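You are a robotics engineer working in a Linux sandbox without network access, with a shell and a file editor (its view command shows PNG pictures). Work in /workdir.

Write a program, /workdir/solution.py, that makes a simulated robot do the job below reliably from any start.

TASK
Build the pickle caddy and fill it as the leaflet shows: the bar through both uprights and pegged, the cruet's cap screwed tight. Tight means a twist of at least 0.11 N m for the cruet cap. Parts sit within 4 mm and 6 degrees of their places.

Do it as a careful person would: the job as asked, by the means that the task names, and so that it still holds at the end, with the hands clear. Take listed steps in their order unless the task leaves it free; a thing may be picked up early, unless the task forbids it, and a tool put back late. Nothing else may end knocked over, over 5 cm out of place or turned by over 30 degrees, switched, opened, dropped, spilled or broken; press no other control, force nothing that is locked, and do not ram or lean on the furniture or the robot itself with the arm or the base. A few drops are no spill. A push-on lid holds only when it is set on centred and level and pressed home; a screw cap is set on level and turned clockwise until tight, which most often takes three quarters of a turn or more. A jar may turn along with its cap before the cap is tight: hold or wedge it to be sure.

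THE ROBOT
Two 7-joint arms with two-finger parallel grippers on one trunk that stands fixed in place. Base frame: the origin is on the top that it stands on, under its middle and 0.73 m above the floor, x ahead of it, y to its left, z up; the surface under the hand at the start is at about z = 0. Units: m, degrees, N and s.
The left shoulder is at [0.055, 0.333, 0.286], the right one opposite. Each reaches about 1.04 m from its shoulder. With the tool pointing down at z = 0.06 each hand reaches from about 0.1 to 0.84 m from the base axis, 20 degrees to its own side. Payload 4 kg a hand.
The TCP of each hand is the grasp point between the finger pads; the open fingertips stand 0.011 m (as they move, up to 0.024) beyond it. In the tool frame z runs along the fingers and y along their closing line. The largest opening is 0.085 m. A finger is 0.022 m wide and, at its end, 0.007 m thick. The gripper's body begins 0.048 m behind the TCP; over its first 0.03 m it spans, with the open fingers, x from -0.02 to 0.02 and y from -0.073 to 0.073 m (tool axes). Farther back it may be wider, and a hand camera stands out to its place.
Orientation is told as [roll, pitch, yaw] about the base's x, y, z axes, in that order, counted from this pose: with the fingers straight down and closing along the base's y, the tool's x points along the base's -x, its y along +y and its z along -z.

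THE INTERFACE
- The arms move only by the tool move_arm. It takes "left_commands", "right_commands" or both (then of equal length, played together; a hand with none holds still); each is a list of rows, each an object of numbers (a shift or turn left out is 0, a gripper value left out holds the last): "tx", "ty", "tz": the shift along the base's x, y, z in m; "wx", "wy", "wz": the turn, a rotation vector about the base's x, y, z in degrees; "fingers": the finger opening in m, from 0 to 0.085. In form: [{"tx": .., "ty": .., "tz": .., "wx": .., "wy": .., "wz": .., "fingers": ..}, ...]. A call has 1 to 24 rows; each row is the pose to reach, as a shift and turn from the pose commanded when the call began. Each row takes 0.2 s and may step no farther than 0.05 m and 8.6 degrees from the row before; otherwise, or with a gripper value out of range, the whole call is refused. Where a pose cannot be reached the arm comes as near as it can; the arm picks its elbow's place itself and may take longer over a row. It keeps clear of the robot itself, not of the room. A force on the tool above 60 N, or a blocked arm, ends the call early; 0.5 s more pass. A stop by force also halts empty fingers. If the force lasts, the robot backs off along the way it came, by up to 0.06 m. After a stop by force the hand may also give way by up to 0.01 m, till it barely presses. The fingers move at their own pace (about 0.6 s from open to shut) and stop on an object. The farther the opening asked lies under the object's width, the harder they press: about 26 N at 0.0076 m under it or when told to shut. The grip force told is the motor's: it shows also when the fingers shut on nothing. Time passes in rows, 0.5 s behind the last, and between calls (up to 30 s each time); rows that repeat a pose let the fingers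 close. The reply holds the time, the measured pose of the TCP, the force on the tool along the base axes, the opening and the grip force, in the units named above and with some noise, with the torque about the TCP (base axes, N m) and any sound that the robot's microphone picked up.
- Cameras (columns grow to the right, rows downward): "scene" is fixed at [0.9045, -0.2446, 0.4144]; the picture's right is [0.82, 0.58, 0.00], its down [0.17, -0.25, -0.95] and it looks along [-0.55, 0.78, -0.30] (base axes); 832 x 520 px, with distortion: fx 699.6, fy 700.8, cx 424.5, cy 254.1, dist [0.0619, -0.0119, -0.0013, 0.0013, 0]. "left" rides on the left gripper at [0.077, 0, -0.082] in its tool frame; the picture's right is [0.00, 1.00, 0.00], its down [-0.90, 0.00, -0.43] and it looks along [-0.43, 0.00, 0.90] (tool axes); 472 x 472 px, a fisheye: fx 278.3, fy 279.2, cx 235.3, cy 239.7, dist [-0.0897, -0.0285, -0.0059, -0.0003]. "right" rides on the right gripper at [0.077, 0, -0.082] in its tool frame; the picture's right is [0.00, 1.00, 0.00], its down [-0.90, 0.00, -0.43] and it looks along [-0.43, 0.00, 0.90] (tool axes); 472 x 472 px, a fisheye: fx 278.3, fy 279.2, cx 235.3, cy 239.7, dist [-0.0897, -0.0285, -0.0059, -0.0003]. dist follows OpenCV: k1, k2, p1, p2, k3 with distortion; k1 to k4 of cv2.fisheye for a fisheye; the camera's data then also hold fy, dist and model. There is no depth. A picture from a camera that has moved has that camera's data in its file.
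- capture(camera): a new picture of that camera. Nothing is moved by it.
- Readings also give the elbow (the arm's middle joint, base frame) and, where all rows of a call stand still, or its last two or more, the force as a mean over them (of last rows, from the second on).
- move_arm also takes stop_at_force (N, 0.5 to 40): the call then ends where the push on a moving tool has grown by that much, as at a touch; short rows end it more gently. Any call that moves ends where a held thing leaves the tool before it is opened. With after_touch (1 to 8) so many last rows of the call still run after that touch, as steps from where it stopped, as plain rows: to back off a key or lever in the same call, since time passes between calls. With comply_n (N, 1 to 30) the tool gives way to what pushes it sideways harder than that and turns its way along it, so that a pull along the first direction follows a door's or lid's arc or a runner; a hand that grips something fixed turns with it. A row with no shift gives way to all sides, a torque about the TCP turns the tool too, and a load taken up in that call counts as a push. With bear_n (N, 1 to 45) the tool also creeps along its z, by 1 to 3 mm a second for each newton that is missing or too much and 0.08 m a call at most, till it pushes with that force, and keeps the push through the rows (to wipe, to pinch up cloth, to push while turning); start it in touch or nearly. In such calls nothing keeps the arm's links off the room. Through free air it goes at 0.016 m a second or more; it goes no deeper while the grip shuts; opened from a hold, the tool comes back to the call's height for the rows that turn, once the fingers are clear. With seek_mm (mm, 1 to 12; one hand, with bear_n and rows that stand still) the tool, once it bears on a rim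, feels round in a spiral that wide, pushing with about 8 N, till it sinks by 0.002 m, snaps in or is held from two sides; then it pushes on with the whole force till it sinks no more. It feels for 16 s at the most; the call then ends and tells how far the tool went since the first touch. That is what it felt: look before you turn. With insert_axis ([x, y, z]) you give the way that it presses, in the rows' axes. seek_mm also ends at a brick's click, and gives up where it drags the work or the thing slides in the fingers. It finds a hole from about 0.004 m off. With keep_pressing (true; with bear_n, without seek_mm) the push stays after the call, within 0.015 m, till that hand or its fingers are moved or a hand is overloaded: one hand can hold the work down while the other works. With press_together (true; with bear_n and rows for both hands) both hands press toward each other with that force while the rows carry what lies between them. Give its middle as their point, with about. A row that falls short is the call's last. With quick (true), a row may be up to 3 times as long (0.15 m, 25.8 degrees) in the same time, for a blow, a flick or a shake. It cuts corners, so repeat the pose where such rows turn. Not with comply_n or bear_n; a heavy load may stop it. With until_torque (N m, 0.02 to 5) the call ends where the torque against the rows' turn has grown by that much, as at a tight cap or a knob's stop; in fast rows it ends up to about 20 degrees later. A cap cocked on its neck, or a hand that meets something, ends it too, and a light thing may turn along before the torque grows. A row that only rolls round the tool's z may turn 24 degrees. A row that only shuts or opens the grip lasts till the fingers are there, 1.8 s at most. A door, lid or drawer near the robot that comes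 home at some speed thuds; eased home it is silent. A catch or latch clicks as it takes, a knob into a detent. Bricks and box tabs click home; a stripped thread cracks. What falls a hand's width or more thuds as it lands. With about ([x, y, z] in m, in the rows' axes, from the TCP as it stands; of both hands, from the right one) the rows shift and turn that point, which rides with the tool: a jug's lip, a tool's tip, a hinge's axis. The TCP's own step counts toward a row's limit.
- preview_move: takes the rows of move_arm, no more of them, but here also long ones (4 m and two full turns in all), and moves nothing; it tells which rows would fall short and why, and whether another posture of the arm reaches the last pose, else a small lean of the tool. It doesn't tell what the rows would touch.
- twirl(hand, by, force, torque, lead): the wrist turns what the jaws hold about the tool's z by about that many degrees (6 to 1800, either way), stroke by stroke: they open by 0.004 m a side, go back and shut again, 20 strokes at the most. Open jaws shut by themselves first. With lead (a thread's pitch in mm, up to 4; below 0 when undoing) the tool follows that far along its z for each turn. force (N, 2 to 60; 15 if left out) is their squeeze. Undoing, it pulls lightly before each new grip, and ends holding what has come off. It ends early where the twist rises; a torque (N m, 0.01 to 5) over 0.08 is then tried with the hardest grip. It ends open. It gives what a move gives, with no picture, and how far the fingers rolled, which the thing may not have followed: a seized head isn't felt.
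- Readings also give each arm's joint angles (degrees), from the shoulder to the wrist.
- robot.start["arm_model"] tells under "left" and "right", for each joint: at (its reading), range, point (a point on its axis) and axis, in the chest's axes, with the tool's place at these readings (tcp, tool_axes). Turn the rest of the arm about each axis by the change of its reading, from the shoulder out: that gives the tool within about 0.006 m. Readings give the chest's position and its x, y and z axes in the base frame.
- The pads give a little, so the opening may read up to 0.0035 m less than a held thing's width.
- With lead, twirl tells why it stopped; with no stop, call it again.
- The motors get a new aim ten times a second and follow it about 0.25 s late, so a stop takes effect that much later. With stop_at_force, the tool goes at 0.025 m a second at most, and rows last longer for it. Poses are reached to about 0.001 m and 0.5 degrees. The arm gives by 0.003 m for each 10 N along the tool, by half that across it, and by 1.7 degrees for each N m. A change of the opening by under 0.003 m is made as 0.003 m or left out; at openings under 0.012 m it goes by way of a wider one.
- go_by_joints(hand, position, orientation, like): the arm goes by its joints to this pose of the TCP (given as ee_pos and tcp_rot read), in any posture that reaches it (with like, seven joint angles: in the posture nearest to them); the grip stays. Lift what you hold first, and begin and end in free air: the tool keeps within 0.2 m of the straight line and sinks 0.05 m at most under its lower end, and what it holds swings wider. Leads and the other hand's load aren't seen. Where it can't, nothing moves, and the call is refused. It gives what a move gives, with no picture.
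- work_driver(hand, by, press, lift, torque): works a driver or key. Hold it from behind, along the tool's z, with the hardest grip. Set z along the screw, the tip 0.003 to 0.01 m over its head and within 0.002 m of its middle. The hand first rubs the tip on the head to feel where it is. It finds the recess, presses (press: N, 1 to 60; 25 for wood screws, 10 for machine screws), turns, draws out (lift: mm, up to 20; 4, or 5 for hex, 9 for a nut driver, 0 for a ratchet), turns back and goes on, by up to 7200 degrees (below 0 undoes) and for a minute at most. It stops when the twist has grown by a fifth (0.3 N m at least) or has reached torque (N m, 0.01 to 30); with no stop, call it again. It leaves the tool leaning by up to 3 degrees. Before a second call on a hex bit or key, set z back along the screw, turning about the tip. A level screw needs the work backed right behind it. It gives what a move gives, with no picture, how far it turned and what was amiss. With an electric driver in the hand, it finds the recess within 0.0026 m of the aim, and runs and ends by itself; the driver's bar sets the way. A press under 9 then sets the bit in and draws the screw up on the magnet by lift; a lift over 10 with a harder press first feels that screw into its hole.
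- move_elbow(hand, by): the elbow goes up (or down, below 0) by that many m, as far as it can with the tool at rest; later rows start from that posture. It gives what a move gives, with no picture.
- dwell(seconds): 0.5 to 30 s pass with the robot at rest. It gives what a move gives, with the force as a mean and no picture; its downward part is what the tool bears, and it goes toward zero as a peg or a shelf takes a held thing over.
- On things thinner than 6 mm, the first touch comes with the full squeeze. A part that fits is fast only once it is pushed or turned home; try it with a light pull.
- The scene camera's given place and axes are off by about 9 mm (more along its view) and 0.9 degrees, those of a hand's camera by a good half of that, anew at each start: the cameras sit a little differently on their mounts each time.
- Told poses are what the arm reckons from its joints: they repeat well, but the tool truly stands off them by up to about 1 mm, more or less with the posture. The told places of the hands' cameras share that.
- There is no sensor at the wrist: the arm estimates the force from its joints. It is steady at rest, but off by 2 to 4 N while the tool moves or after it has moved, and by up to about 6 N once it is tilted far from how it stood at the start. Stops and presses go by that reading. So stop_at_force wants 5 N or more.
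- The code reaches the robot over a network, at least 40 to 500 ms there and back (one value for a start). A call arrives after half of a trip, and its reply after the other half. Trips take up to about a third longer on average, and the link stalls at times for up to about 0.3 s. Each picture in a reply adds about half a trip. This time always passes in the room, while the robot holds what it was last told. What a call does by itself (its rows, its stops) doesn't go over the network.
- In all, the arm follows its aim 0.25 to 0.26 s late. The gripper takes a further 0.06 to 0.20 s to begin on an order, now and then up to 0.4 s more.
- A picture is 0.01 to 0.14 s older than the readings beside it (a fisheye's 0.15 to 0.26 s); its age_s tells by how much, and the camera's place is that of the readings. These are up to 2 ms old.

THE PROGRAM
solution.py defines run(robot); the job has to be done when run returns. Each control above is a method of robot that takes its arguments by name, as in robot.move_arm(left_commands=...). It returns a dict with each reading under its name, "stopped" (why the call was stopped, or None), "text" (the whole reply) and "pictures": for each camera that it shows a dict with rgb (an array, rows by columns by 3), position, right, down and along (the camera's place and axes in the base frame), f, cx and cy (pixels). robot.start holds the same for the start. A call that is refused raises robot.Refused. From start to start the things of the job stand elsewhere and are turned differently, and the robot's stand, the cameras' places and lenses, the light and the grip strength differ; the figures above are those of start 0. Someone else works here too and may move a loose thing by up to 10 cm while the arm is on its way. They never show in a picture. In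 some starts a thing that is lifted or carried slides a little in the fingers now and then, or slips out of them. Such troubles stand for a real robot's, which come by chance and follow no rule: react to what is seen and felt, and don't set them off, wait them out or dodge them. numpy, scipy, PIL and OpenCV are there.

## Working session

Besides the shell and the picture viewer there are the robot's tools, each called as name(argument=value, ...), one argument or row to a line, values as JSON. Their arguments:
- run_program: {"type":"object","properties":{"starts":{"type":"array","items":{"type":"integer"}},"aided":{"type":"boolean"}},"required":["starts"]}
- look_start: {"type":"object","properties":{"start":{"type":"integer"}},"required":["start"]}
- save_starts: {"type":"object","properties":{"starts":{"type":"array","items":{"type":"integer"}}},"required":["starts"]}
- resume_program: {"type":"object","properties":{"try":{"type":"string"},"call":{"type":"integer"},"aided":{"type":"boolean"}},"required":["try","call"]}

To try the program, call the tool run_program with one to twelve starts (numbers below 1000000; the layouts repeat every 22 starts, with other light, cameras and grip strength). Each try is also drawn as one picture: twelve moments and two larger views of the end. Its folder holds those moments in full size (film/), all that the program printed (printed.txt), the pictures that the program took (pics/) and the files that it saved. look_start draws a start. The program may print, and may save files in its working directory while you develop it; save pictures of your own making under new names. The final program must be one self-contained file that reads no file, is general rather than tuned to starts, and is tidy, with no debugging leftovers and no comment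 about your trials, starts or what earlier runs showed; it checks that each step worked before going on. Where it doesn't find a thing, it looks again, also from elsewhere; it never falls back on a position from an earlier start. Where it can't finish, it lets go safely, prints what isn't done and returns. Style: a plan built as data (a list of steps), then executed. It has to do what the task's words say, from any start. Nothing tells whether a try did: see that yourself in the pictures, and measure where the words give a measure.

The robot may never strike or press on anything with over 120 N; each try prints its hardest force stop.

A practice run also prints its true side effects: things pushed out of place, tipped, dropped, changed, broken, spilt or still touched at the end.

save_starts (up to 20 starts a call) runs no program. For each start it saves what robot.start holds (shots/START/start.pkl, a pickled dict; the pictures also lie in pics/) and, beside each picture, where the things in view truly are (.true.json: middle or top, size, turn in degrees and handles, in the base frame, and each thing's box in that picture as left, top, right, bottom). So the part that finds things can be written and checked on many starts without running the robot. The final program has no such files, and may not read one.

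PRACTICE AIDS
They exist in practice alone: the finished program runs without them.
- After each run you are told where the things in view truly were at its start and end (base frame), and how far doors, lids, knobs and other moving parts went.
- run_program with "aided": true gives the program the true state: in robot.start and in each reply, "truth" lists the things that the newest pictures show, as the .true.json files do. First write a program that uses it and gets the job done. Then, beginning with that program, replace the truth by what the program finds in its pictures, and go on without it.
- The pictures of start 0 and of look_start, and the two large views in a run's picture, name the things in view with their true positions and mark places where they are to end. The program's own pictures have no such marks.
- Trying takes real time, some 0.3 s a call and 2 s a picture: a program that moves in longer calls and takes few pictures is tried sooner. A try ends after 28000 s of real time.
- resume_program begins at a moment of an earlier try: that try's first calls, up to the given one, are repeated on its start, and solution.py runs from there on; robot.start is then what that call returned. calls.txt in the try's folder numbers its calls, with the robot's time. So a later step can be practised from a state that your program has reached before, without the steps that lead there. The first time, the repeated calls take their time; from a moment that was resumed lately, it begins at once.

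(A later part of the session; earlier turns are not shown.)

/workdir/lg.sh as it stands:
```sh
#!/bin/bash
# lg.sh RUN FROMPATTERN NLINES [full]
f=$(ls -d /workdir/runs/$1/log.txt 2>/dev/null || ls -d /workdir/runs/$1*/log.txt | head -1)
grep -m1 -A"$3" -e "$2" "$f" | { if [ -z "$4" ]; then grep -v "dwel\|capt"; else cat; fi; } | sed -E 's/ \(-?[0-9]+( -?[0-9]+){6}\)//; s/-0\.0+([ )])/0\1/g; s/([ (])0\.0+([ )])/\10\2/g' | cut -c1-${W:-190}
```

run_program(
  starts=[1,3,5,6,7,8,12,10,11,14,16,18],
  aided=true,
)

```text
start 1: the program ran to its end; ended at 1026 s after 685 calls; force stops 0; side effects: none; picture: runs/024_start1/film.png
truly, at the start (base frame, m): caddy base middle [0.361, 0.687, 0.024], turned 80.0 degrees; white pickle crock middle [0.312, 0.487, 0.038], turned 96.0 degrees; blue pickle crock middle [0.309, 0.855, 0.038], turned 66.0 degrees; soy cruet middle [0.316, 0.275, 0.023], turned 179.0 degrees; chilli shaker middle [0.224, 1.123, 0.017], turned -2.0 degrees; caddy upright middle [0.406, 0.501, 0.085], turned 90.0 degrees; locking peg middle [0.436, 0.411, 0.038], turned 90.0 degrees; caddy upright middle [0.405, 0.901, 0.085], turned 90.0 degrees; locking peg middle [0.434, 0.991, 0.038], turned 90.0 degrees; carrying bar middle [0.225, 0.7, 0.02], turned 90.0 degrees; white crock lid middle [0.43, 0.332, 0.022], turned 49.0 degrees; blue crock lid middle [0.232, 0.976, 0.025], turned 117.0 degrees; cruet cap middle [0.207, 0.512, 0.026], turned 81.0 degrees; pickle caddy leaflet middle [0.059, 0.643, 0.133], turned 92.0 degrees; teal t-shirt middle [0.278, -0.04, 0.022], its own corners (two of the hem, then the upper outer ends) [[0.329, -0.017, 0.003], [0.274, -0.046, 0.002], [0.246, 0.022, 0.001], [0.322, -0.155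, 0.002]], the middle of its top edge [0.233, -0.075, 0.002], 22% lying open; lunch jar leaflet middle [-0.177, 0.48, 0.133], turned 90.0 degrees
truly, at the end (base frame, m): caddy base middle [0.362, 0.689, 0.024], turned 80.0 degrees; white pickle crock middle [0.39, 0.647, 0.044], turned 89.0 degrees; blue pickle crock middle [0.403, 0.719, 0.044], turned 50.0 degrees; soy cruet middle [0.32, 0.659, 0.055], turned 160.0 degrees; chilli shaker middle [0.334, 0.73, 0.058], turned 136.0 degrees; caddy upright middle [0.377, 0.776, 0.091], turned 80.0 degrees; locking peg middle [0.379, 0.785, 0.154], turned 81.0 degrees; caddy upright middle [0.346, 0.601, 0.091], turned 80.0 degrees; locking peg middle [0.345, 0.591, 0.154], turned 80.0 degrees; carrying bar middle [0.362, 0.688, 0.142], turned 80.0 degrees; white crock lid middle [0.389, 0.647, 0.077], turned 132.0 degrees; blue crock lid middle [0.402, 0.719, 0.077], turned 58.0 degrees; cruet cap middle [0.32, 0.659, 0.094], turned -87.0 degrees; black board middle [0.335, 0.7, 0.015], turned 90.0 degrees; folded yellow t-shirt middle [0.335, -0.345, 0.031], turned 91.0 degrees; folded yellow t-shirt middle [0.325, -0.349, 0.01], turned 89.0 degrees
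bar: the bar is no longer where it was
the caddy is built and filled

start 3: the program ran to its end; ended at 1265 s after 662 calls; force stops 0; side effects: none; picture: runs/024_start3/film.png
truly, at the start (base frame, m): caddy base middle [0.358, 0.597, 0.024], turned 3.0 degrees; white pickle crock middle [0.483, 0.415, 0.035], turned -168.0 degrees; blue pickle crock middle [0.275, 0.785, 0.038], turned 90.0 degrees; soy cruet middle [0.368, 0.216, 0.037], turned 124.0 degrees; chilli shaker middle [0.299, 0.719, 0.052], turned 33.0 degrees; caddy upright middle [0.39, 0.4, 0.085], turned 90.0 degrees; locking peg middle [0.42, 0.31, 0.038], turned 90.0 degrees; caddy upright middle [0.39, 0.8, 0.085], turned 90.0 degrees; locking peg middle [0.42, 0.89, 0.038], turned 90.0 degrees; carrying bar middle [0.21, 0.6, 0.02], turned 90.0 degrees; white crock lid middle [0.233, 0.274, 0.025], turned 94.0 degrees; blue crock lid middle [0.195, 0.84, 0.025], turned 79.0 degrees; cruet cap middle [0.152, 0.353, 0.014], turned 93.0 degrees; pickle caddy leaflet middle [0.045, 0.675, 0.133], turned 90.0 degrees; black board middle [0.32, 0.6, 0.015], turned 90.0 degrees; teal t-shirt middle [0.278, -0.14, 0.022], its own corners (two of the hem, then the upper outer ends) [[0.329, -0.117, 0.003], [0.274, -0.146, 0.002], [0.246, -0.078, 0.001], [0.322, -0.255, 0.002]], the middle of its top edge [0.233, -0.175, 0.002], 22% lying open
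truly, at the end (base frame, m): caddy base middle [0.359, 0.598, 0.024], turned 3.0 degrees; white pickle crock middle [0.326, 0.561, 0.044], turned -123.0 degrees; blue pickle crock middle [0.398, 0.566, 0.044], turned 30.0 degrees; soy cruet middle [0.321, 0.632, 0.055], turned 97.0 degrees; chilli shaker middle [0.394, 0.636, 0.058], turned -4.0 degrees; caddy upright middle [0.27, 0.593, 0.091], turned 3.0 degrees; locking peg middle [0.458, 0.603, 0.154], turned -178.0 degrees; caddy upright middle [0.448, 0.603, 0.091], turned 3.0 degrees; locking peg middle [0.261, 0.593, 0.154], turned -177.0 degrees; carrying bar middle [0.36, 0.598, 0.142], turned -177.0 degrees; white crock lid middle [0.326, 0.561, 0.077], turned -178.0 degrees; blue crock lid middle [0.397, 0.566, 0.077], turned 57.0 degrees; cruet cap middle [0.321, 0.632, 0.094], turned 19.0 degrees; black board middle [0.32, 0.6, 0.015], turned 90.0 degrees; teal t-shirt middle [0.278, -0.14, 0.022], its own corners (two of the hem, then the upper outer ends) [[0.329, -0.117, 0.003], [0.274, -0.146, 0.002], [0.246, -0.078, 0.001], [0.322, -0.255, 0.002]], the middle of its top edge [0.233, -0.175, 0.002], 22% lying open; folded yellow t-shirt middle [0.335, -0.445, 0.031], turned 91.0 degrees
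blue lid: the blue lid is no longer where it was
cap: the fingers did not close on the cap as they should
cap: the fingers did not close on the cap as they should
cap: the fingers did not close on the cap as they should
cap: the hand did not get to its goal
the caddy is built and filled

start 5: the program ran to its end; ended at 1520 s after 921 calls; force stops 0; side effects: none; picture: runs/024_start5/film.png
truly, at the start (base frame, m): caddy base middle [0.43, 0.686, 0.024], turned 87.0 degrees; white pickle crock middle [0.541, 0.471, 0.033], turned -96.0 degrees; blue pickle crock middle [0.379, 1.023, 0.034], turned 104.0 degrees; soy cruet middle [0.346, 0.266, 0.037], turned -144.0 degrees; chilli shaker middle [0.351, 0.913, 0.052], turned -130.0 degrees; caddy upright middle [0.44, 0.45, 0.085], turned 90.0 degrees; locking peg middle [0.47, 0.36, 0.038], turned 90.0 degrees; caddy upright middle [0.44, 0.85, 0.085], turned 90.0 degrees; locking peg middle [0.47, 0.94, 0.038], turned 90.0 degrees; carrying bar middle [0.246, 0.674, 0.02], turned 104.0 degrees; white crock lid middle [0.26, 0.313, 0.025], turned -88.0 degrees; blue crock lid middle [0.266, 0.892, 0.025], turned -61.0 degrees; cruet cap middle [0.236, 0.428, 0.026], turned -158.0 degrees; teal t-shirt middle [0.328, -0.09, 0.022], its own corners (two of the hem, then the upper outer ends) [[0.379, -0.067, 0.003], [0.324, -0.096, 0.002], [0.296, -0.028, 0.001], [0.372, -0.205, 0.002]], the middle of its top edge [0.283, -0.125, 0.002], 22% lying open; pickle caddy leaflet middle [0.091, 0.626, 0.133], turned 91.0 degrees; hand mill leaflet middle [-0.127, 0.87, 0.133], turned 90.0 degrees
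truly, at the end (base frame, m): caddy base middle [0.43, 0.687, 0.024], turned 86.0 degrees; white pickle crock middle [0.464, 0.649, 0.044], turned -105.0 degrees; blue pickle crock middle [0.468, 0.722, 0.044], turned 31.0 degrees; chilli shaker middle [0.397, 0.725, 0.058], turned -161.0 degrees; caddy upright middle [0.435, 0.775, 0.091], turned 86.0 degrees; locking peg middle [0.282, 0.869, 0.016], turned -168.0 degrees; caddy upright middle [0.424, 0.598, 0.091], turned 86.0 degrees; locking peg middle [0.425, 0.589, 0.154], turned 87.0 degrees; carrying bar middle [0.43, 0.688, 0.142], turned 87.0 degrees; white crock lid middle [0.464, 0.649, 0.077], turned -68.0 degrees; blue crock lid middle [0.467, 0.722, 0.077], turned -48.0 degrees; teal t-shirt middle [0.328, -0.09, 0.022], its own corners (two of the hem, then the upper outer ends) [[0.379, -0.067, 0.003], [0.324, -0.096, 0.002], [0.296, -0.028, 0.001], [0.372, -0.205, 0.002]], the middle of its top edge [0.283, -0.125, 0.002], 22% lying open; folded yellow t-shirt middle [0.385, -0.395, 0.031], turned 91.0 degrees; pickle caddy leaflet middle [0.091, 0.627, 0.133], turned 91.0 degrees; folded yellow t-shirt middle [0.375, -0.399, 0.01], turned 89.0 degrees; black board middle [0.37, 0.65, 0.015], turned 90.0 degrees
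peg 2: the peg 2 does not sit in its seat
peg 2: the peg 2 could not be set right
peg 2: the peg 2 could not be set right
peg 2: the peg 2 could not be set right
peg 2: the peg 2 could not be set right
not done: peg 2

start 6: the program ran to its end; ended at 1388 s after 778 calls; force stops 0; side effects: none; picture: runs/024_start6/film.png
truly, at the start (base frame, m): caddy base middle [0.406, 0.684, 0.024], turned 1.0 degrees; white pickle crock middle [0.355, 0.441, 0.038], turned 5.0 degrees; blue pickle crock middle [0.33, 0.852, 0.038], turned -83.0 degrees; soy cruet middle [0.402, 0.306, 0.049], turned -98.0 degrees; chilli shaker middle [0.4, 1.076, 0.017], turned 3.0 degrees; caddy upright middle [0.445, 0.449, 0.085], turned 91.0 degrees; locking peg middle [0.477, 0.359, 0.038], turned 91.0 degrees; caddy upright middle [0.439, 0.848, 0.085], turned 91.0 degrees; locking peg middle [0.467, 0.939, 0.038], turned 91.0 degrees; carrying bar middle [0.272, 0.565, 0.02], turned -88.0 degrees; white crock lid middle [0.306, 0.267, 0.019], turned 141.0 degrees; blue crock lid middle [0.192, 0.964, 0.019], turned 62.0 degrees; cruet cap middle [0.212, 0.388, 0.02], turned 99.0 degrees; teal t-shirt middle [0.328, -0.09, 0.022], its own corners (two of the hem, then the upper outer ends) [[0.379, -0.067, 0.003], [0.324, -0.096, 0.002], [0.296, -0.028, 0.001], [0.372, -0.205, 0.002]], the middle of its top edge [0.283, -0.125, 0.002], 22% lying open; black board middle [0.372, 0.647, 0.015], turned 91.0 degrees; pickle caddy leaflet middle [0.102, 0.649, 0.133], turned 91.0 degrees
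truly, at the end (base frame, m): caddy base middle [0.408, 0.685, 0.024], turned 1.0 degrees; white pickle crock middle [0.373, 0.65, 0.044], turned -11.0 degrees; blue pickle crock middle [0.445, 0.65, 0.044], turned -128.0 degrees; soy cruet middle [0.37, 0.721, 0.055], turned -125.0 degrees; chilli shaker middle [0.443, 0.722, 0.058], turned 12.0 degrees; caddy upright middle [0.496, 0.687, 0.091], turned 1.0 degrees; locking peg middle [0.31, 0.685, 0.154], turned -179.0 degrees; caddy upright middle [0.319, 0.684, 0.091], turned 1.0 degrees; locking peg middle [0.507, 0.687, 0.154], turned 1.0 degrees; carrying bar middle [0.409, 0.686, 0.142], turned 1.0 degrees; white crock lid middle [0.372, 0.65, 0.077], turned -148.0 degrees; blue crock lid middle [0.445, 0.651, 0.077], turned 28.0 degrees; cruet cap middle [0.37, 0.721, 0.094], turned 161.0 degrees; black board middle [0.372, 0.647, 0.015], turned 91.0 degrees; teal t-shirt middle [0.328, -0.09, 0.022], its own corners (two of the hem, then the upper outer ends) [[0.379, -0.067, 0.003], [0.324, -0.096, 0.002], [0.296, -0.028, 0.001], [0.372, -0.205, 0.002]], the middle of its top edge [0.283, -0.125, 0.002], 22% lying open; folded yellow t-shirt middle [0.385, -0.395, 0.031], turned 91.0 degrees
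shaker: the shaker could not be set right
the caddy is built and filled

start 7: the program ran to its end; ended at 801 s after 384 calls; force stops 0; side effects: none; picture: runs/024_start7/film.png
truly, at the start (base frame, m): caddy base middle [0.363, 0.609, 0.024], turned -95.0 degrees; white pickle crock middle [0.253, 0.405, 0.038], turned -65.0 degrees; blue pickle crock middle [0.492, 0.935, 0.033], turned -23.0 degrees; soy cruet middle [0.294, 0.21, 0.037], turned -93.0 degrees; chilli shaker middle [0.302, 0.898, 0.052], turned 142.0 degrees; caddy upright middle [0.39, 0.4, 0.085], turned 90.0 degrees; locking peg middle [0.42, 0.31, 0.038], turned 90.0 degrees; caddy upright middle [0.39, 0.8, 0.085], turned 90.0 degrees; locking peg middle [0.42, 0.89, 0.038], turned 90.0 degrees; carrying bar middle [0.218, 0.691, 0.02], turned -89.0 degrees; white crock lid middle [0.305, 0.284, 0.025], turned -93.0 degrees; blue crock lid middle [0.198, 0.863, 0.025], turned -175.0 degrees; cruet cap middle [0.151, 0.297, 0.014], turned -119.0 degrees; pickle caddy leaflet middle [0.046, 0.649, 0.133], turned 89.0 degrees; teal t-shirt middle [0.278, -0.14, 0.022], its own corners (two of the hem, then the upper outer ends) [[0.329, -0.117, 0.003], [0.274, -0.146, 0.002], [0.246, -0.078, 0.001], [0.322, -0.255, 0.002]], the middle of its top edge [0.233, -0.175, 0.002], 22% lying open; black board middle [0.32, 0.6, 0.015], turned 90.0 degrees
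truly, at the end (base frame, m): caddy base middle [0.364, 0.61, 0.024], turned -95.0 degrees; white pickle crock middle [0.333, 0.649, 0.044], turned -138.0 degrees; blue pickle crock middle [0.326, 0.577, 0.044], turned 31.0 degrees; soy cruet middle [0.404, 0.643, 0.055], turned -73.0 degrees; chilli shaker middle [0.302, 0.898, 0.052], turned 142.0 degrees; caddy upright middle [0.356, 0.522, 0.091], turned 85.0 degrees; locking peg middle [0.42, 0.31, 0.038], turned 90.0 degrees; caddy upright middle [0.372, 0.698, 0.091], turned 85.0 degrees; locking peg middle [0.42, 0.89, 0.038], turned 90.0 degrees; carrying bar middle [0.218, 0.691, 0.02], turned -89.0 degrees; white crock lid middle [0.332, 0.649, 0.077], turned -58.0 degrees; blue crock lid middle [0.326, 0.578, 0.077], turned 153.0 degrees; cruet cap middle [0.146, 0.301, 0.014], turned -91.0 degrees; teal t-shirt middle [0.278, -0.14, 0.022], its own corners (two of the hem, then the upper outer ends) [[0.329, -0.117, 0.003], [0.274, -0.146, 0.002], [0.246, -0.078, 0.001], [0.322, -0.255, 0.002]], the middle of its top edge [0.233, -0.175, 0.002], 22% lying open; folded yellow t-shirt middle [0.335, -0.445, 0.031], turned 91.0 degrees; pickle caddy leaflet middle [0.046, 0.649, 0.133], turned 89.0 degrees
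cap: the hand did not get to its goal
cap: the hand did not get to its goal
cap: the hand did not get to its goal
cap: the hand did not get to its goal
cap: the cap slipped out of the fingers
not done: cap, shaker, bar, peg 1, peg 2

start 8: the program ran to its end; ended at 820 s after 578 calls; force stops 0; side effects: none; picture: runs/024_start8/film.png
truly, at the start (base frame, m): caddy base middle [0.445, 0.618, 0.024], turned -10.0 degrees; white pickle crock middle [0.323, 0.482, 0.038], turned 90.0 degrees; blue pickle crock middle [0.321, 0.826, 0.038], turned -56.0 degrees; soy cruet middle [0.354, 0.395, 0.049], turned 3.0 degrees; chilli shaker middle [0.478, 0.753, 0.052], turned -178.0 degrees; caddy upright middle [0.438, 0.467, 0.085], turned 90.0 degrees; locking peg middle [0.468, 0.377, 0.038], turned 90.0 degrees; caddy upright middle [0.436, 0.867, 0.085], turned 90.0 degrees; locking peg middle [0.466, 0.957, 0.038], turned 90.0 degrees; carrying bar middle [0.257, 0.667, 0.02], turned 90.0 degrees; white crock lid middle [0.439, 0.291, 0.02], turned 26.0 degrees; blue crock lid middle [0.262, 0.967, 0.025], turned -76.0 degrees; cruet cap middle [0.236, 0.445, 0.026], turned 40.0 degrees; pickle caddy leaflet middle [0.094, 0.634, 0.133], turned 92.0 degrees; teal t-shirt middle [0.328, -0.09, 0.022], its own corners (two of the hem, then the upper outer ends) [[0.379, -0.067, 0.003], [0.324, -0.096, 0.002], [0.296, -0.028, 0.001], [0.372, -0.205, 0.002]], the middle of its top edge [0.283, -0.125, 0.002], 22% lying open; black board middle [0.367, 0.667, 0.015], turned 90.0 degrees
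truly, at the end (base frame, m): caddy base middle [0.446, 0.619, 0.024], turned -10.0 degrees; white pickle crock middle [0.406, 0.59, 0.044], turned 72.0 degrees; blue pickle crock middle [0.476, 0.579, 0.044], turned -104.0 degrees; soy cruet middle [0.416, 0.661, 0.055], turned -63.0 degrees; chilli shaker middle [0.489, 0.648, 0.058], turned 133.0 degrees; caddy upright middle [0.534, 0.604, 0.091], turned -10.0 degrees; locking peg middle [0.35, 0.635, 0.154], turned 170.0 degrees; caddy upright middle [0.359, 0.634, 0.091], turned -10.0 degrees; locking peg middle [0.545, 0.602, 0.154], turned -10.0 degrees; carrying bar middle [0.447, 0.619, 0.142], turned 170.0 degrees; white crock lid middle [0.405, 0.59, 0.077], turned 75.0 degrees; blue crock lid middle [0.476, 0.578, 0.077], turned -105.0 degrees; cruet cap middle [0.416, 0.661, 0.094], turned -30.0 degrees; black board middle [0.367, 0.667, 0.015], turned 90.0 degrees; teal t-shirt middle [0.328, -0.09, 0.022], its own corners (two of the hem, then the upper outer ends) [[0.379, -0.067, 0.003], [0.324, -0.096, 0.002], [0.296, -0.028, 0.001], [0.372, -0.205, 0.002]], the middle of its top edge [0.283, -0.125, 0.002], 22% lying open; folded yellow t-shirt middle [0.385, -0.395, 0.031], turned 91.0 degrees
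the caddy is built and filled

start 12: the program ran to its end; ended at 949 s after 603 calls; force stops 0; side effects: none; picture: runs/024_start12/film.png
truly, at the start (base frame, m): caddy base middle [0.452, 0.703, 0.024], turned -104.0 degrees; white pickle crock middle [0.348, 0.51, 0.038], turned 108.0 degrees; blue pickle crock middle [0.302, 0.821, 0.038], turned -84.0 degrees; soy cruet middle [0.483, 0.213, 0.023], turned 1.0 degrees; chilli shaker middle [0.215, 0.999, 0.052], turned 119.0 degrees; caddy upright middle [0.43, 0.451, 0.085], turned 90.0 degrees; locking peg middle [0.46, 0.361, 0.038], turned 90.0 degrees; caddy upright middle [0.428, 0.851, 0.085], turned 90.0 degrees; locking peg middle [0.458, 0.941, 0.038], turned 90.0 degrees; carrying bar middle [0.249, 0.65, 0.02], turned 90.0 degrees; white crock lid middle [0.324, 0.356, 0.025], turned 0.0 degrees; blue crock lid middle [0.201, 0.926, 0.023], turned 174.0 degrees; cruet cap middle [0.153, 0.344, 0.012], turned -27.0 degrees; teal t-shirt middle [0.328, -0.09, 0.022], its own corners (two of the hem, then the upper outer ends) [[0.379, -0.067, 0.003], [0.324, -0.096, 0.002], [0.296, -0.028, 0.001], [0.372, -0.205, 0.002]], the middle of its top edge [0.283, -0.125, 0.002], 22% lying open; black board middle [0.359, 0.651, 0.015], turned 90.0 degrees
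truly, at the end (base frame, m): caddy base middle [0.454, 0.705, 0.024], turned -104.0 degrees; white pickle crock middle [0.43, 0.749, 0.044], turned 127.0 degrees; blue pickle crock middle [0.412, 0.678, 0.044], turned -72.0 degrees; soy cruet middle [0.497, 0.732, 0.055], turned -27.0 degrees; chilli shaker middle [0.481, 0.662, 0.058], turned 76.0 degrees; caddy upright middle [0.432, 0.619, 0.091], turned 76.0 degrees; locking peg middle [0.478, 0.802, 0.154], turned 76.0 degrees; caddy upright middle [0.475, 0.791, 0.091], turned 76.0 degrees; locking peg middle [0.43, 0.61, 0.154], turned 76.0 degrees; carrying bar middle [0.454, 0.706, 0.142], turned 76.0 degrees; white crock lid middle [0.43, 0.749, 0.077], turned 29.0 degrees; blue crock lid middle [0.411, 0.679, 0.077], turned 133.0 degrees; cruet cap middle [0.497, 0.732, 0.094], turned -64.0 degrees; black board middle [0.359, 0.651, 0.015], turned 90.0 degrees; teal t-shirt middle [0.328, -0.09, 0.022], its own corners (two of the hem, then the upper outer ends) [[0.379, -0.067, 0.003], [0.324, -0.096, 0.002], [0.296, -0.028, 0.001], [0.372, -0.205, 0.002]], the middle of its top edge [0.283, -0.125, 0.002], 22% lying open; folded yellow t-shirt middle [0.385, -0.395, 0.031], turned 91.0 degrees
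the caddy is built and filled

start 10: the program ran to its end; ended at 1059 s after 711 calls; force stops 0; side effects: none; picture: runs/024_start10/film.png
truly, at the start (base frame, m): caddy base middle [0.391, 0.643, 0.024], turned 91.0 degrees; white pickle crock middle [0.538, 0.443, 0.035], turned 120.0 degrees; blue pickle crock middle [0.535, 0.678, 0.034], turned 76.0 degrees; soy cruet middle [0.453, 0.298, 0.049], turned 4.0 degrees; chilli shaker middle [0.396, 1.072, 0.017], turned -1.0 degrees; caddy upright middle [0.446, 0.445, 0.085], turned 91.0 degrees; locking peg middle [0.478, 0.355, 0.038], turned 91.0 degrees; caddy upright middle [0.436, 0.844, 0.085], turned 91.0 degrees; locking peg middle [0.464, 0.935, 0.038], turned 91.0 degrees; carrying bar middle [0.261, 0.64, 0.02], turned 91.0 degrees; white crock lid middle [0.293, 0.356, 0.025], turned 91.0 degrees; blue crock lid middle [0.178, 0.914, 0.013], turned -39.0 degrees; cruet cap middle [0.253, 0.46, 0.026], turned 91.0 degrees; teal t-shirt middle [0.328, -0.09, 0.022], its own corners (two of the hem, then the upper outer ends) [[0.379, -0.067, 0.003], [0.324, -0.096, 0.002], [0.296, -0.028, 0.001], [0.372, -0.205, 0.002]], the middle of its top edge [0.283, -0.125, 0.002], 22% lying open; black board middle [0.371, 0.643, 0.015], turned 91.0 degrees; pickle caddy leaflet middle [0.095, 0.65, 0.133], turned 90.0 degrees
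truly, at the end (base frame, m): caddy base middle [0.391, 0.645, 0.024], turned 91.0 degrees; white pickle crock middle [0.427, 0.609, 0.044], turned 154.0 degrees; blue pickle crock middle [0.426, 0.682, 0.044], turned 78.0 degrees; soy cruet middle [0.356, 0.608, 0.055], turned 133.0 degrees; chilli shaker middle [0.354, 0.679, 0.058], turned 113.0 degrees; caddy upright middle [0.393, 0.556, 0.091], turned 91.0 degrees; locking peg middle [0.389, 0.743, 0.154], turned 91.0 degrees; caddy upright middle [0.389, 0.734, 0.091], turned 91.0 degrees; locking peg middle [0.393, 0.546, 0.154], turned 91.0 degrees; carrying bar middle [0.392, 0.645, 0.142], turned 91.0 degrees; white crock lid middle [0.427, 0.609, 0.077], turned 123.0 degrees; blue crock lid middle [0.426, 0.682, 0.077], turned -70.0 degrees; cruet cap middle [0.356, 0.608, 0.094], turned -168.0 degrees; black board middle [0.371, 0.643, 0.015], turned 91.0 degrees; teal t-shirt middle [0.328, -0.09, 0.022], its own corners (two of the hem, then the upper outer ends) [[0.379, -0.067, 0.003], [0.324, -0.096, 0.002], [0.296, -0.028, 0.001], [0.372, -0.205, 0.002]], the middle of its top edge [0.283, -0.125, 0.002], 22% lying open; folded yellow t-shirt middle [0.385, -0.395, 0.031], turned 91.0 degrees
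cap: the cap slipped out of the fingers
the caddy is built and filled

start 11: the program ran to its end; ended at 643 s after 326 calls; force stops 0; side effects: none; picture: runs/024_start11/film.png
truly, at the start (base frame, m): caddy base middle [0.341, 0.6, 0.024], turned 91.0 degrees; white pickle crock middle [0.491, 0.632, 0.033], turned 32.0 degrees; blue pickle crock middle [0.298, 0.772, 0.038], turned -29.0 degrees; soy cruet middle [0.455, 0.216, 0.037], turned -67.0 degrees; chilli shaker middle [0.358, 0.904, 0.052], turned -159.0 degrees; caddy upright middle [0.395, 0.401, 0.085], turned 91.0 degrees; locking peg middle [0.427, 0.312, 0.038], turned 91.0 degrees; caddy upright middle [0.386, 0.801, 0.085], turned 91.0 degrees; locking peg middle [0.414, 0.892, 0.038], turned 91.0 degrees; carrying bar middle [0.211, 0.598, 0.02], turned 91.0 degrees; white crock lid middle [0.303, 0.233, 0.023], turned -4.0 degrees; blue crock lid middle [0.215, 0.787, 0.025], turned 173.0 degrees; cruet cap middle [0.164, 0.355, 0.021], turned 170.0 degrees; folded yellow t-shirt middle [0.335, -0.445, 0.031], turned 91.0 degrees; pickle caddy leaflet middle [0.045, 0.6, 0.133], turned 90.0 degrees; black board middle [0.321, 0.6, 0.015], turned 91.0 degrees
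truly, at the end (base frame, m): caddy base middle [0.341, 0.599, 0.024], turned 91.0 degrees; white pickle crock middle [0.378, 0.564, 0.044], turned 60.0 degrees; blue pickle crock middle [0.376, 0.636, 0.044], turned -18.0 degrees; soy cruet middle [0.306, 0.562, 0.055], turned -57.0 degrees; chilli shaker middle [0.358, 0.904, 0.052], turned -159.0 degrees; caddy upright middle [0.34, 0.687, 0.091], turned 91.0 degrees; locking peg middle [0.427, 0.312, 0.038], turned 91.0 degrees; caddy upright middle [0.343, 0.51, 0.091], turned 91.0 degrees; locking peg middle [0.415, 0.892, 0.038], turned 91.0 degrees; carrying bar middle [0.211, 0.598, 0.02], turned 91.0 degrees; white crock lid middle [0.378, 0.564, 0.077], turned 52.0 degrees; blue crock lid middle [0.376, 0.636, 0.077], turned 147.0 degrees; cruet cap middle [0.164, 0.355, 0.021], turned 170.0 degrees; teal t-shirt middle [0.278, -0.14, 0.022], its own corners (two of the hem, then the upper outer ends) [[0.329, -0.117, 0.003], [0.274, -0.146, 0.002], [0.246, -0.078, 0.001], [0.322, -0.255, 0.002]], the middle of its top edge [0.233, -0.175, 0.002], 22% lying open; folded yellow t-shirt middle [0.335, -0.445, 0.031], turned 91.0 degrees; black board middle [0.321, 0.6, 0.015], turned 91.0 degrees
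cap: the hand did not get to its goal
cap: the hand did not get to its goal
cap: the hand did not get to its goal
cap: the hand did not get to its goal
cap: the hand did not get to its goal
not done: cap, shaker, bar, peg 1, peg 2

start 14: the program ran to its end; ended at 1302 s after 796 calls; force stops 0; side effects: none; picture: runs/024_start14/film.png
truly, at the start (base frame, m): caddy base middle [0.417, 0.687, 0.024], turned 7.0 degrees; white pickle crock middle [0.363, 0.462, 0.038], turned 167.0 degrees; blue pickle crock middle [0.3, 1.023, 0.034], turned -39.0 degrees; soy cruet middle [0.319, 0.215, 0.023], turned -2.0 degrees; chilli shaker middle [0.321, 0.93, 0.052], turned 4.0 degrees; caddy upright middle [0.448, 0.447, 0.085], turned 90.0 degrees; locking peg middle [0.478, 0.357, 0.038], turned 90.0 degrees; caddy upright middle [0.447, 0.847, 0.085], turned 90.0 degrees; locking peg middle [0.477, 0.937, 0.038], turned 90.0 degrees; carrying bar middle [0.268, 0.647, 0.02], turned 90.0 degrees; white crock lid middle [0.267, 0.36, 0.025], turned -107.0 degrees; blue crock lid middle [0.193, 0.917, 0.013], turned -22.0 degrees; cruet cap middle [0.182, 0.408, 0.014], turned -82.0 degrees; pickle caddy leaflet middle [0.095, 0.65, 0.133], turned 90.0 degrees; teal t-shirt middle [0.328, -0.09, 0.022], its own corners (two of the hem, then the upper outer ends) [[0.379, -0.067, 0.003], [0.324, -0.096, 0.002], [0.296, -0.028, 0.001], [0.372, -0.205, 0.002]], the middle of its top edge [0.283, -0.125, 0.002], 22% lying open; black board middle [0.378, 0.647, 0.015], turned 90.0 degrees
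truly, at the end (base frame, m): caddy base middle [0.418, 0.689, 0.024], turned 7.0 degrees; white pickle crock middle [0.387, 0.65, 0.044], turned 158.0 degrees; blue pickle crock middle [0.459, 0.659, 0.044], turned -95.0 degrees; soy cruet middle [0.377, 0.72, 0.055], turned -85.0 degrees; chilli shaker middle [0.449, 0.729, 0.058], turned -46.0 degrees; caddy upright middle [0.339, 0.677, 0.108], turned 8.0 degrees; locking peg middle [0.478, 0.357, 0.038], turned 90.0 degrees; caddy upright middle [0.507, 0.7, 0.091], turned 7.0 degrees; locking peg middle [0.504, 0.702, 0.168], turned -173.0 degrees; carrying bar middle [0.422, 0.689, 0.151], turned -172.0 degrees; white crock lid middle [0.387, 0.65, 0.077], turned -125.0 degrees; blue crock lid middle [0.459, 0.658, 0.077], turned -70.0 degrees; cruet cap middle [0.377, 0.72, 0.094], turned -105.0 degrees; pickle caddy leaflet middle [0.095, 0.65, 0.133], turned 90.0 degrees; teal t-shirt middle [0.328, -0.09, 0.022], its own corners (two of the hem, then the upper outer ends) [[0.379, -0.067, 0.003], [0.324, -0.096, 0.002], [0.296, -0.028, 0.001], [0.372, -0.205, 0.002]], the middle of its top edge [0.283, -0.125, 0.002], 22% lying open; folded yellow t-shirt middle [0.385, -0.395, 0.031], turned 91.0 degrees
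peg 1: the peg 1 does not sit in its seat
peg 1: the peg 1 is not to be seen
peg 1: the peg 1 is not to be seen
peg 1: the peg 1 is not to be seen
peg 1: the peg 1 is not to be seen
not done: peg 1, peg 2

start 16: the program ran to its end; ended at 1075 s after 543 calls; force stops 0; side effects: none; picture: runs/024_start16/film.png
truly, at the start (base frame, m): caddy base middle [0.391, 0.623, 0.024], turned 179.0 degrees; white pickle crock middle [0.363, 0.445, 0.038], turned 163.0 degrees; blue pickle crock middle [0.332, 0.833, 0.038], turned 89.0 degrees; soy cruet middle [0.497, 0.297, 0.049], turned -131.0 degrees; chilli shaker middle [0.462, 0.89, 0.052], turned -164.0 degrees; caddy upright middle [0.438, 0.445, 0.085], turned 89.0 degrees; locking peg middle [0.466, 0.354, 0.038], turned 89.0 degrees; caddy upright middle [0.447, 0.845, 0.085], turned 89.0 degrees; locking peg middle [0.479, 0.934, 0.038], turned 89.0 degrees; carrying bar middle [0.263, 0.649, 0.02], turned 89.0 degrees; white crock lid middle [0.402, 0.337, 0.025], turned 171.0 degrees; blue crock lid middle [0.236, 0.947, 0.025], turned -39.0 degrees; cruet cap middle [0.219, 0.377, 0.026], turned 110.0 degrees; pickle caddy leaflet middle [0.097, 0.628, 0.133], turned 91.0 degrees; teal t-shirt middle [0.328, -0.09, 0.022], its own corners (two of the hem, then the upper outer ends) [[0.379, -0.067, 0.003], [0.324, -0.096, 0.002], [0.296, -0.028, 0.001], [0.372, -0.205, 0.002]], the middle of its top edge [0.283, -0.125, 0.002], 22% lying open; black board middle [0.373, 0.647, 0.015], turned 89.0 degrees
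truly, at the end (base frame, m): caddy base middle [0.393, 0.624, 0.024], turned 179.0 degrees; white pickle crock middle [0.43, 0.659, 0.044], turned 145.0 degrees; blue pickle crock middle [0.358, 0.66, 0.044], turned 54.0 degrees; soy cruet middle [0.428, 0.587, 0.055], turned -149.0 degrees; chilli shaker middle [0.355, 0.588, 0.058], turned 168.0 degrees; caddy upright middle [0.481, 0.622, 0.091], turned -1.0 degrees; locking peg middle [0.49, 0.622, 0.154], turned 179.0 degrees; caddy upright middle [0.304, 0.626, 0.091], turned -1.0 degrees; locking peg middle [0.293, 0.627, 0.154], turned -1.0 degrees; carrying bar middle [0.391, 0.625, 0.142], turned 179.0 degrees; white crock lid middle [0.43, 0.659, 0.077], turned -161.0 degrees; blue crock lid middle [0.359, 0.661, 0.077], turned -70.0 degrees; cruet cap middle [0.428, 0.587, 0.094], turned 70.0 degrees; black board middle [0.373, 0.647, 0.015], turned 89.0 degrees; teal t-shirt middle [0.328, -0.09, 0.022], its own corners (two of the hem, then the upper outer ends) [[0.379, -0.067, 0.003], [0.324, -0.096, 0.002], [0.296, -0.028, 0.001], [0.372, -0.205, 0.002]], the middle of its top edge [0.283, -0.125, 0.002], 22% lying open; folded yellow t-shirt middle [0.385, -0.395, 0.031], turned 91.0 degrees
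the caddy is built and filled

start 18: the program ran to its end; ended at 1276 s after 726 calls; force stops 0; side effects: none; picture: runs/024_start18/film.png
truly, at the start (base frame, m): caddy base middle [0.408, 0.648, 0.024], turned 94.0 degrees; white pickle crock middle [0.277, 0.479, 0.038], turned 89.0 degrees; blue pickle crock middle [0.27, 0.886, 0.038], turned -127.0 degrees; soy cruet middle [0.244, 0.377, 0.049], turned -3.0 degrees; chilli shaker middle [0.261, 0.811, 0.052], turned 0.0 degrees; caddy upright middle [0.392, 0.462, 0.085], turned 89.0 degrees; locking peg middle [0.42, 0.372, 0.038], turned 89.0 degrees; caddy upright middle [0.398, 0.862, 0.085], turned 89.0 degrees; locking peg middle [0.43, 0.952, 0.038], turned 89.0 degrees; carrying bar middle [0.215, 0.665, 0.02], turned 89.0 degrees; white crock lid middle [0.353, 0.285, 0.02], turned -45.0 degrees; blue crock lid middle [0.195, 0.973, 0.025], turned -178.0 degrees; cruet cap middle [0.155, 0.358, 0.02], turned -38.0 degrees; pickle caddy leaflet middle [0.05, 0.698, 0.133], turned 89.0 degrees; black board middle [0.325, 0.663, 0.015], turned 89.0 degrees; teal t-shirt middle [0.278, -0.09, 0.022], its own corners (two of the hem, then the upper outer ends) [[0.329, -0.067, 0.003], [0.274, -0.096, 0.002], [0.246, -0.028, 0.001], [0.322, -0.205, 0.002]], the middle of its top edge [0.233, -0.125, 0.002], 22% lying open
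truly, at the end (base frame, m): caddy base middle [0.407, 0.649, 0.024], turned 94.0 degrees; white pickle crock middle [0.446, 0.616, 0.044], turned 70.0 degrees; blue pickle crock middle [0.441, 0.688, 0.044], turned -109.0 degrees; soy cruet middle [0.374, 0.61, 0.055], turned -99.0 degrees; chilli shaker middle [0.369, 0.683, 0.058], turned -20.0 degrees; caddy upright middle [0.402, 0.738, 0.091], turned 94.0 degrees; locking peg middle [0.402, 0.749, 0.154], turned 94.0 degrees; caddy upright middle [0.413, 0.56, 0.091], turned 94.0 degrees; locking peg middle [0.414, 0.551, 0.153], turned 94.0 degrees; carrying bar middle [0.408, 0.65, 0.142], turned 94.0 degrees; white crock lid middle [0.445, 0.616, 0.077], turned -13.0 degrees; blue crock lid middle [0.44, 0.689, 0.077], turned 136.0 degrees; cruet cap middle [0.374, 0.61, 0.094], turned 103.0 degrees; black board middle [0.325, 0.663, 0.015], turned 89.0 degrees; folded yellow t-shirt middle [0.335, -0.395, 0.031], turned 91.0 degrees; teal t-shirt middle [0.278, -0.09, 0.022], its own corners (two of the hem, then the upper outer ends) [[0.329, -0.067, 0.003], [0.274, -0.096, 0.002], [0.246, -0.028, 0.001], [0.322, -0.205, 0.002]], the middle of its top edge [0.233, -0.125, 0.002], 22% lying open
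cap: the hand did not get to its goal
cap: the hand did not get to its goal
cap: the hand did not get to its goal
cap: the hand did not get to its goal
bar: the bar is no longer where it was
the caddy is built and filled
```

```bash
cd /workdir && W=230 ./lg.sh 024_start11 "==== STEP cap" 60
```

```text
==== STEP cap call 250 t434
FIND_STRAYS set()
  #251 move 15  t439 (203.5 369.2 150.8) (17.1 -5.3 129.2) F(0.2 -1.7 -0.2) T(0.50 -0.05 -0.22) op54.8 
  #254 move 14  t444 (204.2 368.4 149.0) (-8.5 -16.1 -129.0) F(-0.4 -2.9 -0.4) T(0.66 0.17 -0.10) op54.8 
LOCATE 0.75 cap (163.6 355.0 19.7) T41.0 err(-0.4 0 -1.3) trueT36 sc(74 44 28 32 31 75) cpu1
SET_RIGHT cap
  #257 move 20  t458 (299.2 850.0 279.4) (-0.1 0.1 -10.1) F(-0.5 -1.9 -0.3) T(0.28 -0.10 -0.07) op54.8 
  #258 move R 24  t464 (208.8 264.9 116.3) (-12.4 -5.0 -169.5) F(-1.7 -1.9 -0.5) T(0.27 -0.41 0.10) op50.4 
  #259 move R 16  t467 (168.3 336.2 241.6) (-14.2 -6.1 165.8) F(-0.9 -1.3 -0.2) T(0.42 -0.24 0.06) op50.4 ['right hand out of reach, approached as far as the arm can: row 11 (row 11: the arm would meet the other arm; short by 0.02
  #260 move R 8  t469 (170.0 335.2 238.9) (-14.2 -5.7 166.3) F(-1.9 0.2 0.4) T(-0.05 -0.24 -0.01) op49.9 ['right hand out of reach, approached as far as the arm can: row 3 (row 3: the arm would meet the other arm; short by 0.019 m
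!!!! TROUBLE the hand did not get to its goal
  #261 move R 3  t470 (171.7 327.5 268.0) (-14.2 -5.7 166.3) F(-1.0 -0.3 0.1) T(0.11 -0.14 -0.21) op50.4 
  #262 move R 1  t471 (171.5 327.9 280.1) (-14.2 -5.7 166.3) F(-2.1 -0.5 1.8) T(0.13 -0.40 -0.10) op50.4 
  #263 move R 24  t477 (404.1 -205.8 327.5) (-0.8 -0.4 -8.0) F(-1.0 0.4 0.5) T(0.03 -0.20 0.01) op50.4 
  #264 move R 2  t478 (400.0 -220.0 330.0) (0.2 0.2 0.1) F(-1.0 1.7 0) T(-0.20 -0.03 0) op50.4 
RECOVER 
  #265 move 2  t479 (299.8 850.1 310.3) (0.1 0.1 -10.1) F(0.4 0.4 -0.8) T(0.21 0.01 -0.19) op54.8 
FIND_STRAYS set()
  #266 move 16  t484 (201.8 371.3 149.6) (-16.7 -6.8 -88.8) F(0.2 -0.6 1.0) T(0.46 0.09 0.03) op54.8 
  #269 move 8  t487 (203.2 338.1 149.0) (-14.9 -10.7 -149.0) F(-0.7 -2.3 -0.1) T(0.34 0.10 0.04) op54.8 
LOCATE 0.77 cap (163.8 354.5 19.5) T41.7 err(-0.2 -0.5 -1.5) trueT36 sc(77 39 29 32 29 78) cpu1
SET_RIGHT cap
  #272 move 20  t502 (299.9 850.2 280.3) (0.2 0 -10.3) F(-1.5 -0.5 -1.4) T(0.07 -0.38 0.06) op54.8 
  #273 move R 24  t508 (208.8 263.8 115.9) (-12.6 -4.9 -167.9) F(-0.9 -1.0 0.7) T(0.21 -0.12 0.04) op49.9 
  #274 move R 16  t511 (169.9 335.0 241.6) (-15.0 -5.1 168.4) F(-0.5 -0.1 1.1) T(0.10 -0.17 -0.07) op49.9 ['right hand out of reach, approached as far as the arm can: row 11 (row 11: the arm would meet the other arm; short by 0.02
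  #275 move R 6  t512 (169.1 334.9 241.2) (-15.2 -5.5 168.4) F(-1.1 -0.7 0.2) T(0.33 -0.28 -0.07) op50.4 ['right hand out of reach, approached as far as the arm can: row 2 (row 2: the arm would meet the other arm; short by 0.036 m
!!!! TROUBLE the hand did not get to its goal
  #276 move R 2  t513 (170.7 326.5 269.8) (-15.2 -5.5 168.4) F(-1.6 -0.2 1.1) T(0.13 -0.43 0) op49.9 
  #277 move R 1  t514 (170.7 326.7 279.9) (-15.2 -5.5 168.4) F(-1.4 0.9 0.4) T(0 -0.41 0.09) op49.9 
  #278 move R 24  t520 (403.6 -206.1 327.6) (-0.3 -0.4 -7.4) F(-1.8 0.6 -0.8) T(0.06 -0.34 0.01) op49.9 
  #279 move R 1  t521 (400.0 -220.1 330.4) (0.2 0.2 -0.3) F(-0.6 0.7 -0.1) T(-0.06 -0.20 0.05) op49.9 
RECOVER 
  #280 move 3  t522 (299.4 850.0 310.4) (0.3 0 -10.3) F(-1.5 -1.0 -2.0) T(0.31 -0.18 -0.06) op54.8 
FIND_STRAYS set()
  #281 move 16  t526 (202.7 370.5 149.5) (-16.8 -6.5 -89.1) F(-0.4 -2.7 -0.2) T(0.71 -0.07 -0.15) op54.8 
  #284 move 8  t530 (202.8 338.1 149.1) (-14.4 -10.9 -148.6) F(0.2 -2.2 -0.5) T(0.55 0.11 -0.27) op54.8 
LOCATE 0.78 cap (163.4 354.5 18.8) T41.6 err(-0.6 -0.5 -2.2) trueT36 sc(78 39 29 31 29 78) cpu1
SET_RIGHT cap
  #287 move 20  t541 (300.3 850.2 280.4) (-0.1 -0.2 -9.9) F(0.5 -1.5 -0.7) T(0.35 0.06 0.01) op54.8 
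  #288 move R 24  t547 (207.1 263.7 114.7) (-13.5 -5.1 -168.2) F(-1.8 0.3 0.4) T(0.05 -0.38 0.13) op49.9 
  #289 move R 16  t550 (168.9 333.9 242.5) (-15.4 -5.4 167.7) F(-0.8 0.4 -0.1) T(0.03 -0.05 0.03) op49.9 ['right hand out of reach, approached as far as the arm can: row 11 (row 11: the arm would meet the other arm; short by 0.03 
  #290 move R 7  t552 (168.9 334.7 241.8) (-15.4 -5.4 167.7) F(-1.5 0 0.7) T(0.01 -0.34 -0.24) op49.9 ['right hand out of reach, approached as far as the arm can: row 2 (row 2: the arm would meet the other arm; short by 0.03 m and
!!!! TROUBLE the hand did not get to its goal
  #291 move R 3  t553 (170.8 326.0 270.7) (-15.4 -5.4 167.7) F(-2.2 0.3 0.3) T(0.23 -0.34 -0.10) op50.4 
  #292 move R 1  t554 (170.5 326.2 279.9) (-15.4 -5.4 167.7) F(0.2 -0.4 0.4) T(0.25 0.06 0.07) op49.9 
  #293 move R 24  t559 (404.1 -206.4 327.9) (-0.4 -0.4 -7.5) F(-1.8 -0.4 0.1) T(0.11 -0.26 0.01) op50.4 
  #294 move R 1  t560 (399.9 -219.8 329.5) (0.1 0.2 -0.2) F(-0.9 0.3 0.3) T(0.04 -0.18 0) op50.4 
RECOVER 
  #295 move 3  t562 (299.9 850.5 310.7) (0 -0.1 -9.9) F(-0.9 0.1 -2.0) T(-0.10 -0.11 0.04) op54.8 
```

```bash
cd /workdir && grep -n "TROUBLE\|GET_HELP\|SET_RIGHT\|==== STEP cap" runs/024_start{3,7,12,18}/log.txt | cut -c1-200
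```

```text
runs/024_start3/log.txt:133:SET_RIGHT white crock
runs/024_start3/log.txt:229:SET_RIGHT white lid
runs/024_start3/log.txt:294:!!!! TROUBLE the blue lid is no longer where it was
runs/024_start3/log.txt:382:==== STEP cap call 271 t506
runs/024_start3/log.txt:391:SET_RIGHT cap
runs/024_start3/log.txt:400:!!!! TROUBLE the fingers did not close on the cap as they should
runs/024_start3/log.txt:415:SET_RIGHT cap
runs/024_start3/log.txt:424:!!!! TROUBLE the fingers did not close on the cap as they should
runs/024_start3/log.txt:439:SET_RIGHT cap
runs/024_start3/log.txt:447:!!!! TROUBLE the fingers did not close on the cap as they should
runs/024_start3/log.txt:462:SET_RIGHT cap
runs/024_start3/log.txt:468:!!!! TROUBLE the hand did not get to its goal
runs/024_start3/log.txt:483:SET_RIGHT cap
runs/024_start3/log.txt:499:GET_HELP True cap (350.1 280.5 25.8) T0.3 err(203.1 -74.5 11.8) trueT0 sc() cpu5
runs/024_start3/log.txt:698:SET_RIGHT bar
runs/024_start7/log.txt:183:SET_RIGHT blue crock
runs/024_start7/log.txt:243:SET_RIGHT white lid
runs/024_start7/log.txt:368:==== STEP cap call 260 t464
runs/024_start7/log.txt:377:SET_RIGHT cap
runs/024_start7/log.txt:387:!!!! TROUBLE the hand did not get to its goal
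runs/024_start7/log.txt:391:!!!! TROUBLE the hand did not get to its goal
runs/024_start7/log.txt:409:SET_RIGHT cap
runs/024_start7/log.txt:419:!!!! TROUBLE the hand did not get to its goal
runs/024_start7/log.txt:423:!!!! TROUBLE the hand did not get to its goal
runs/024_start7/log.txt:441:SET_RIGHT cap
runs/024_start7/log.txt:451:!!!! TROUBLE the hand did not get to its goal
runs/024_start7/log.txt:455:!!!! TROUBLE the hand did not get to its goal
runs/024_start7/log.txt:473:SET_RIGHT cap
runs/024_start7/log.txt:483:!!!! TROUBLE the hand did not get to its goal
runs/024_start7/log.txt:487:!!!! TROUBLE the hand did not get to its goal
runs/024_start7/log.txt:505:SET_RIGHT cap
runs/024_start7/log.txt:514:!!!! TROUBLE the cap slipped out of the fingers
runs/024_start12/log.txt:242:SET_RIGHT blue lid
runs/024_start12/log.txt:304:SET_RIGHT cruet
runs/024_start12/log.txt:356:==== STEP cap call 252 t412
runs/024_start12/log.txt:365:SET_RIGHT cap
runs/024_start12/log.txt:381:GET_HELP True cap (362.5 351.6 29.3) T90.1 err(209.5 7.6 17.3) trueT133 sc() cpu37
runs/024_start12/log.txt:389:SET_RIGHT cap
runs/024_start18/log.txt:227:SET_RIGHT white lid
runs/024_start18/log.txt:374:==== STEP cap call 263 t446
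runs/024_start18/log.txt:383:SET_RIGHT cap
runs/024_start18/log.txt:393:!!!! TROUBLE the hand did not get to its goal
runs/024_start18/log.txt:397:!!!! TROUBLE the hand did not get to its goal
runs/024_start18/log.txt:416:SET_RIGHT cap
runs/024_start18/log.txt:426:!!!! TROUBLE the hand did not get to its goal
runs/024_start18/log.txt:430:!!!! TROUBLE the hand did not get to its goal
runs/024_start18/log.txt:449:SET_RIGHT cap
runs/024_start18/log.txt:459:!!!! TROUBLE the hand did not get to its goal
runs/024_start18/log.txt:463:!!!! TROUBLE the hand did not get to its goal
runs/024_start18/log.txt:482:SET_RIGHT cap
runs/024_start18/log.txt:492:!!!! TROUBLE the hand did not get to its goal
runs/024_start18/log.txt:496:!!!! TROUBLE the hand did not get to its goal
runs/024_start18/log.txt:514:SET_RIGHT cap
runs/024_start18/log.txt:531:GET_HELP True cap (344.3 343.1 26.1) T0.4 err(190.3 -10.9 6.1) trueT26 sc() cpu8
runs/024_start18/log.txt:781:!!!! TROUBLE the bar is no longer where it was
```

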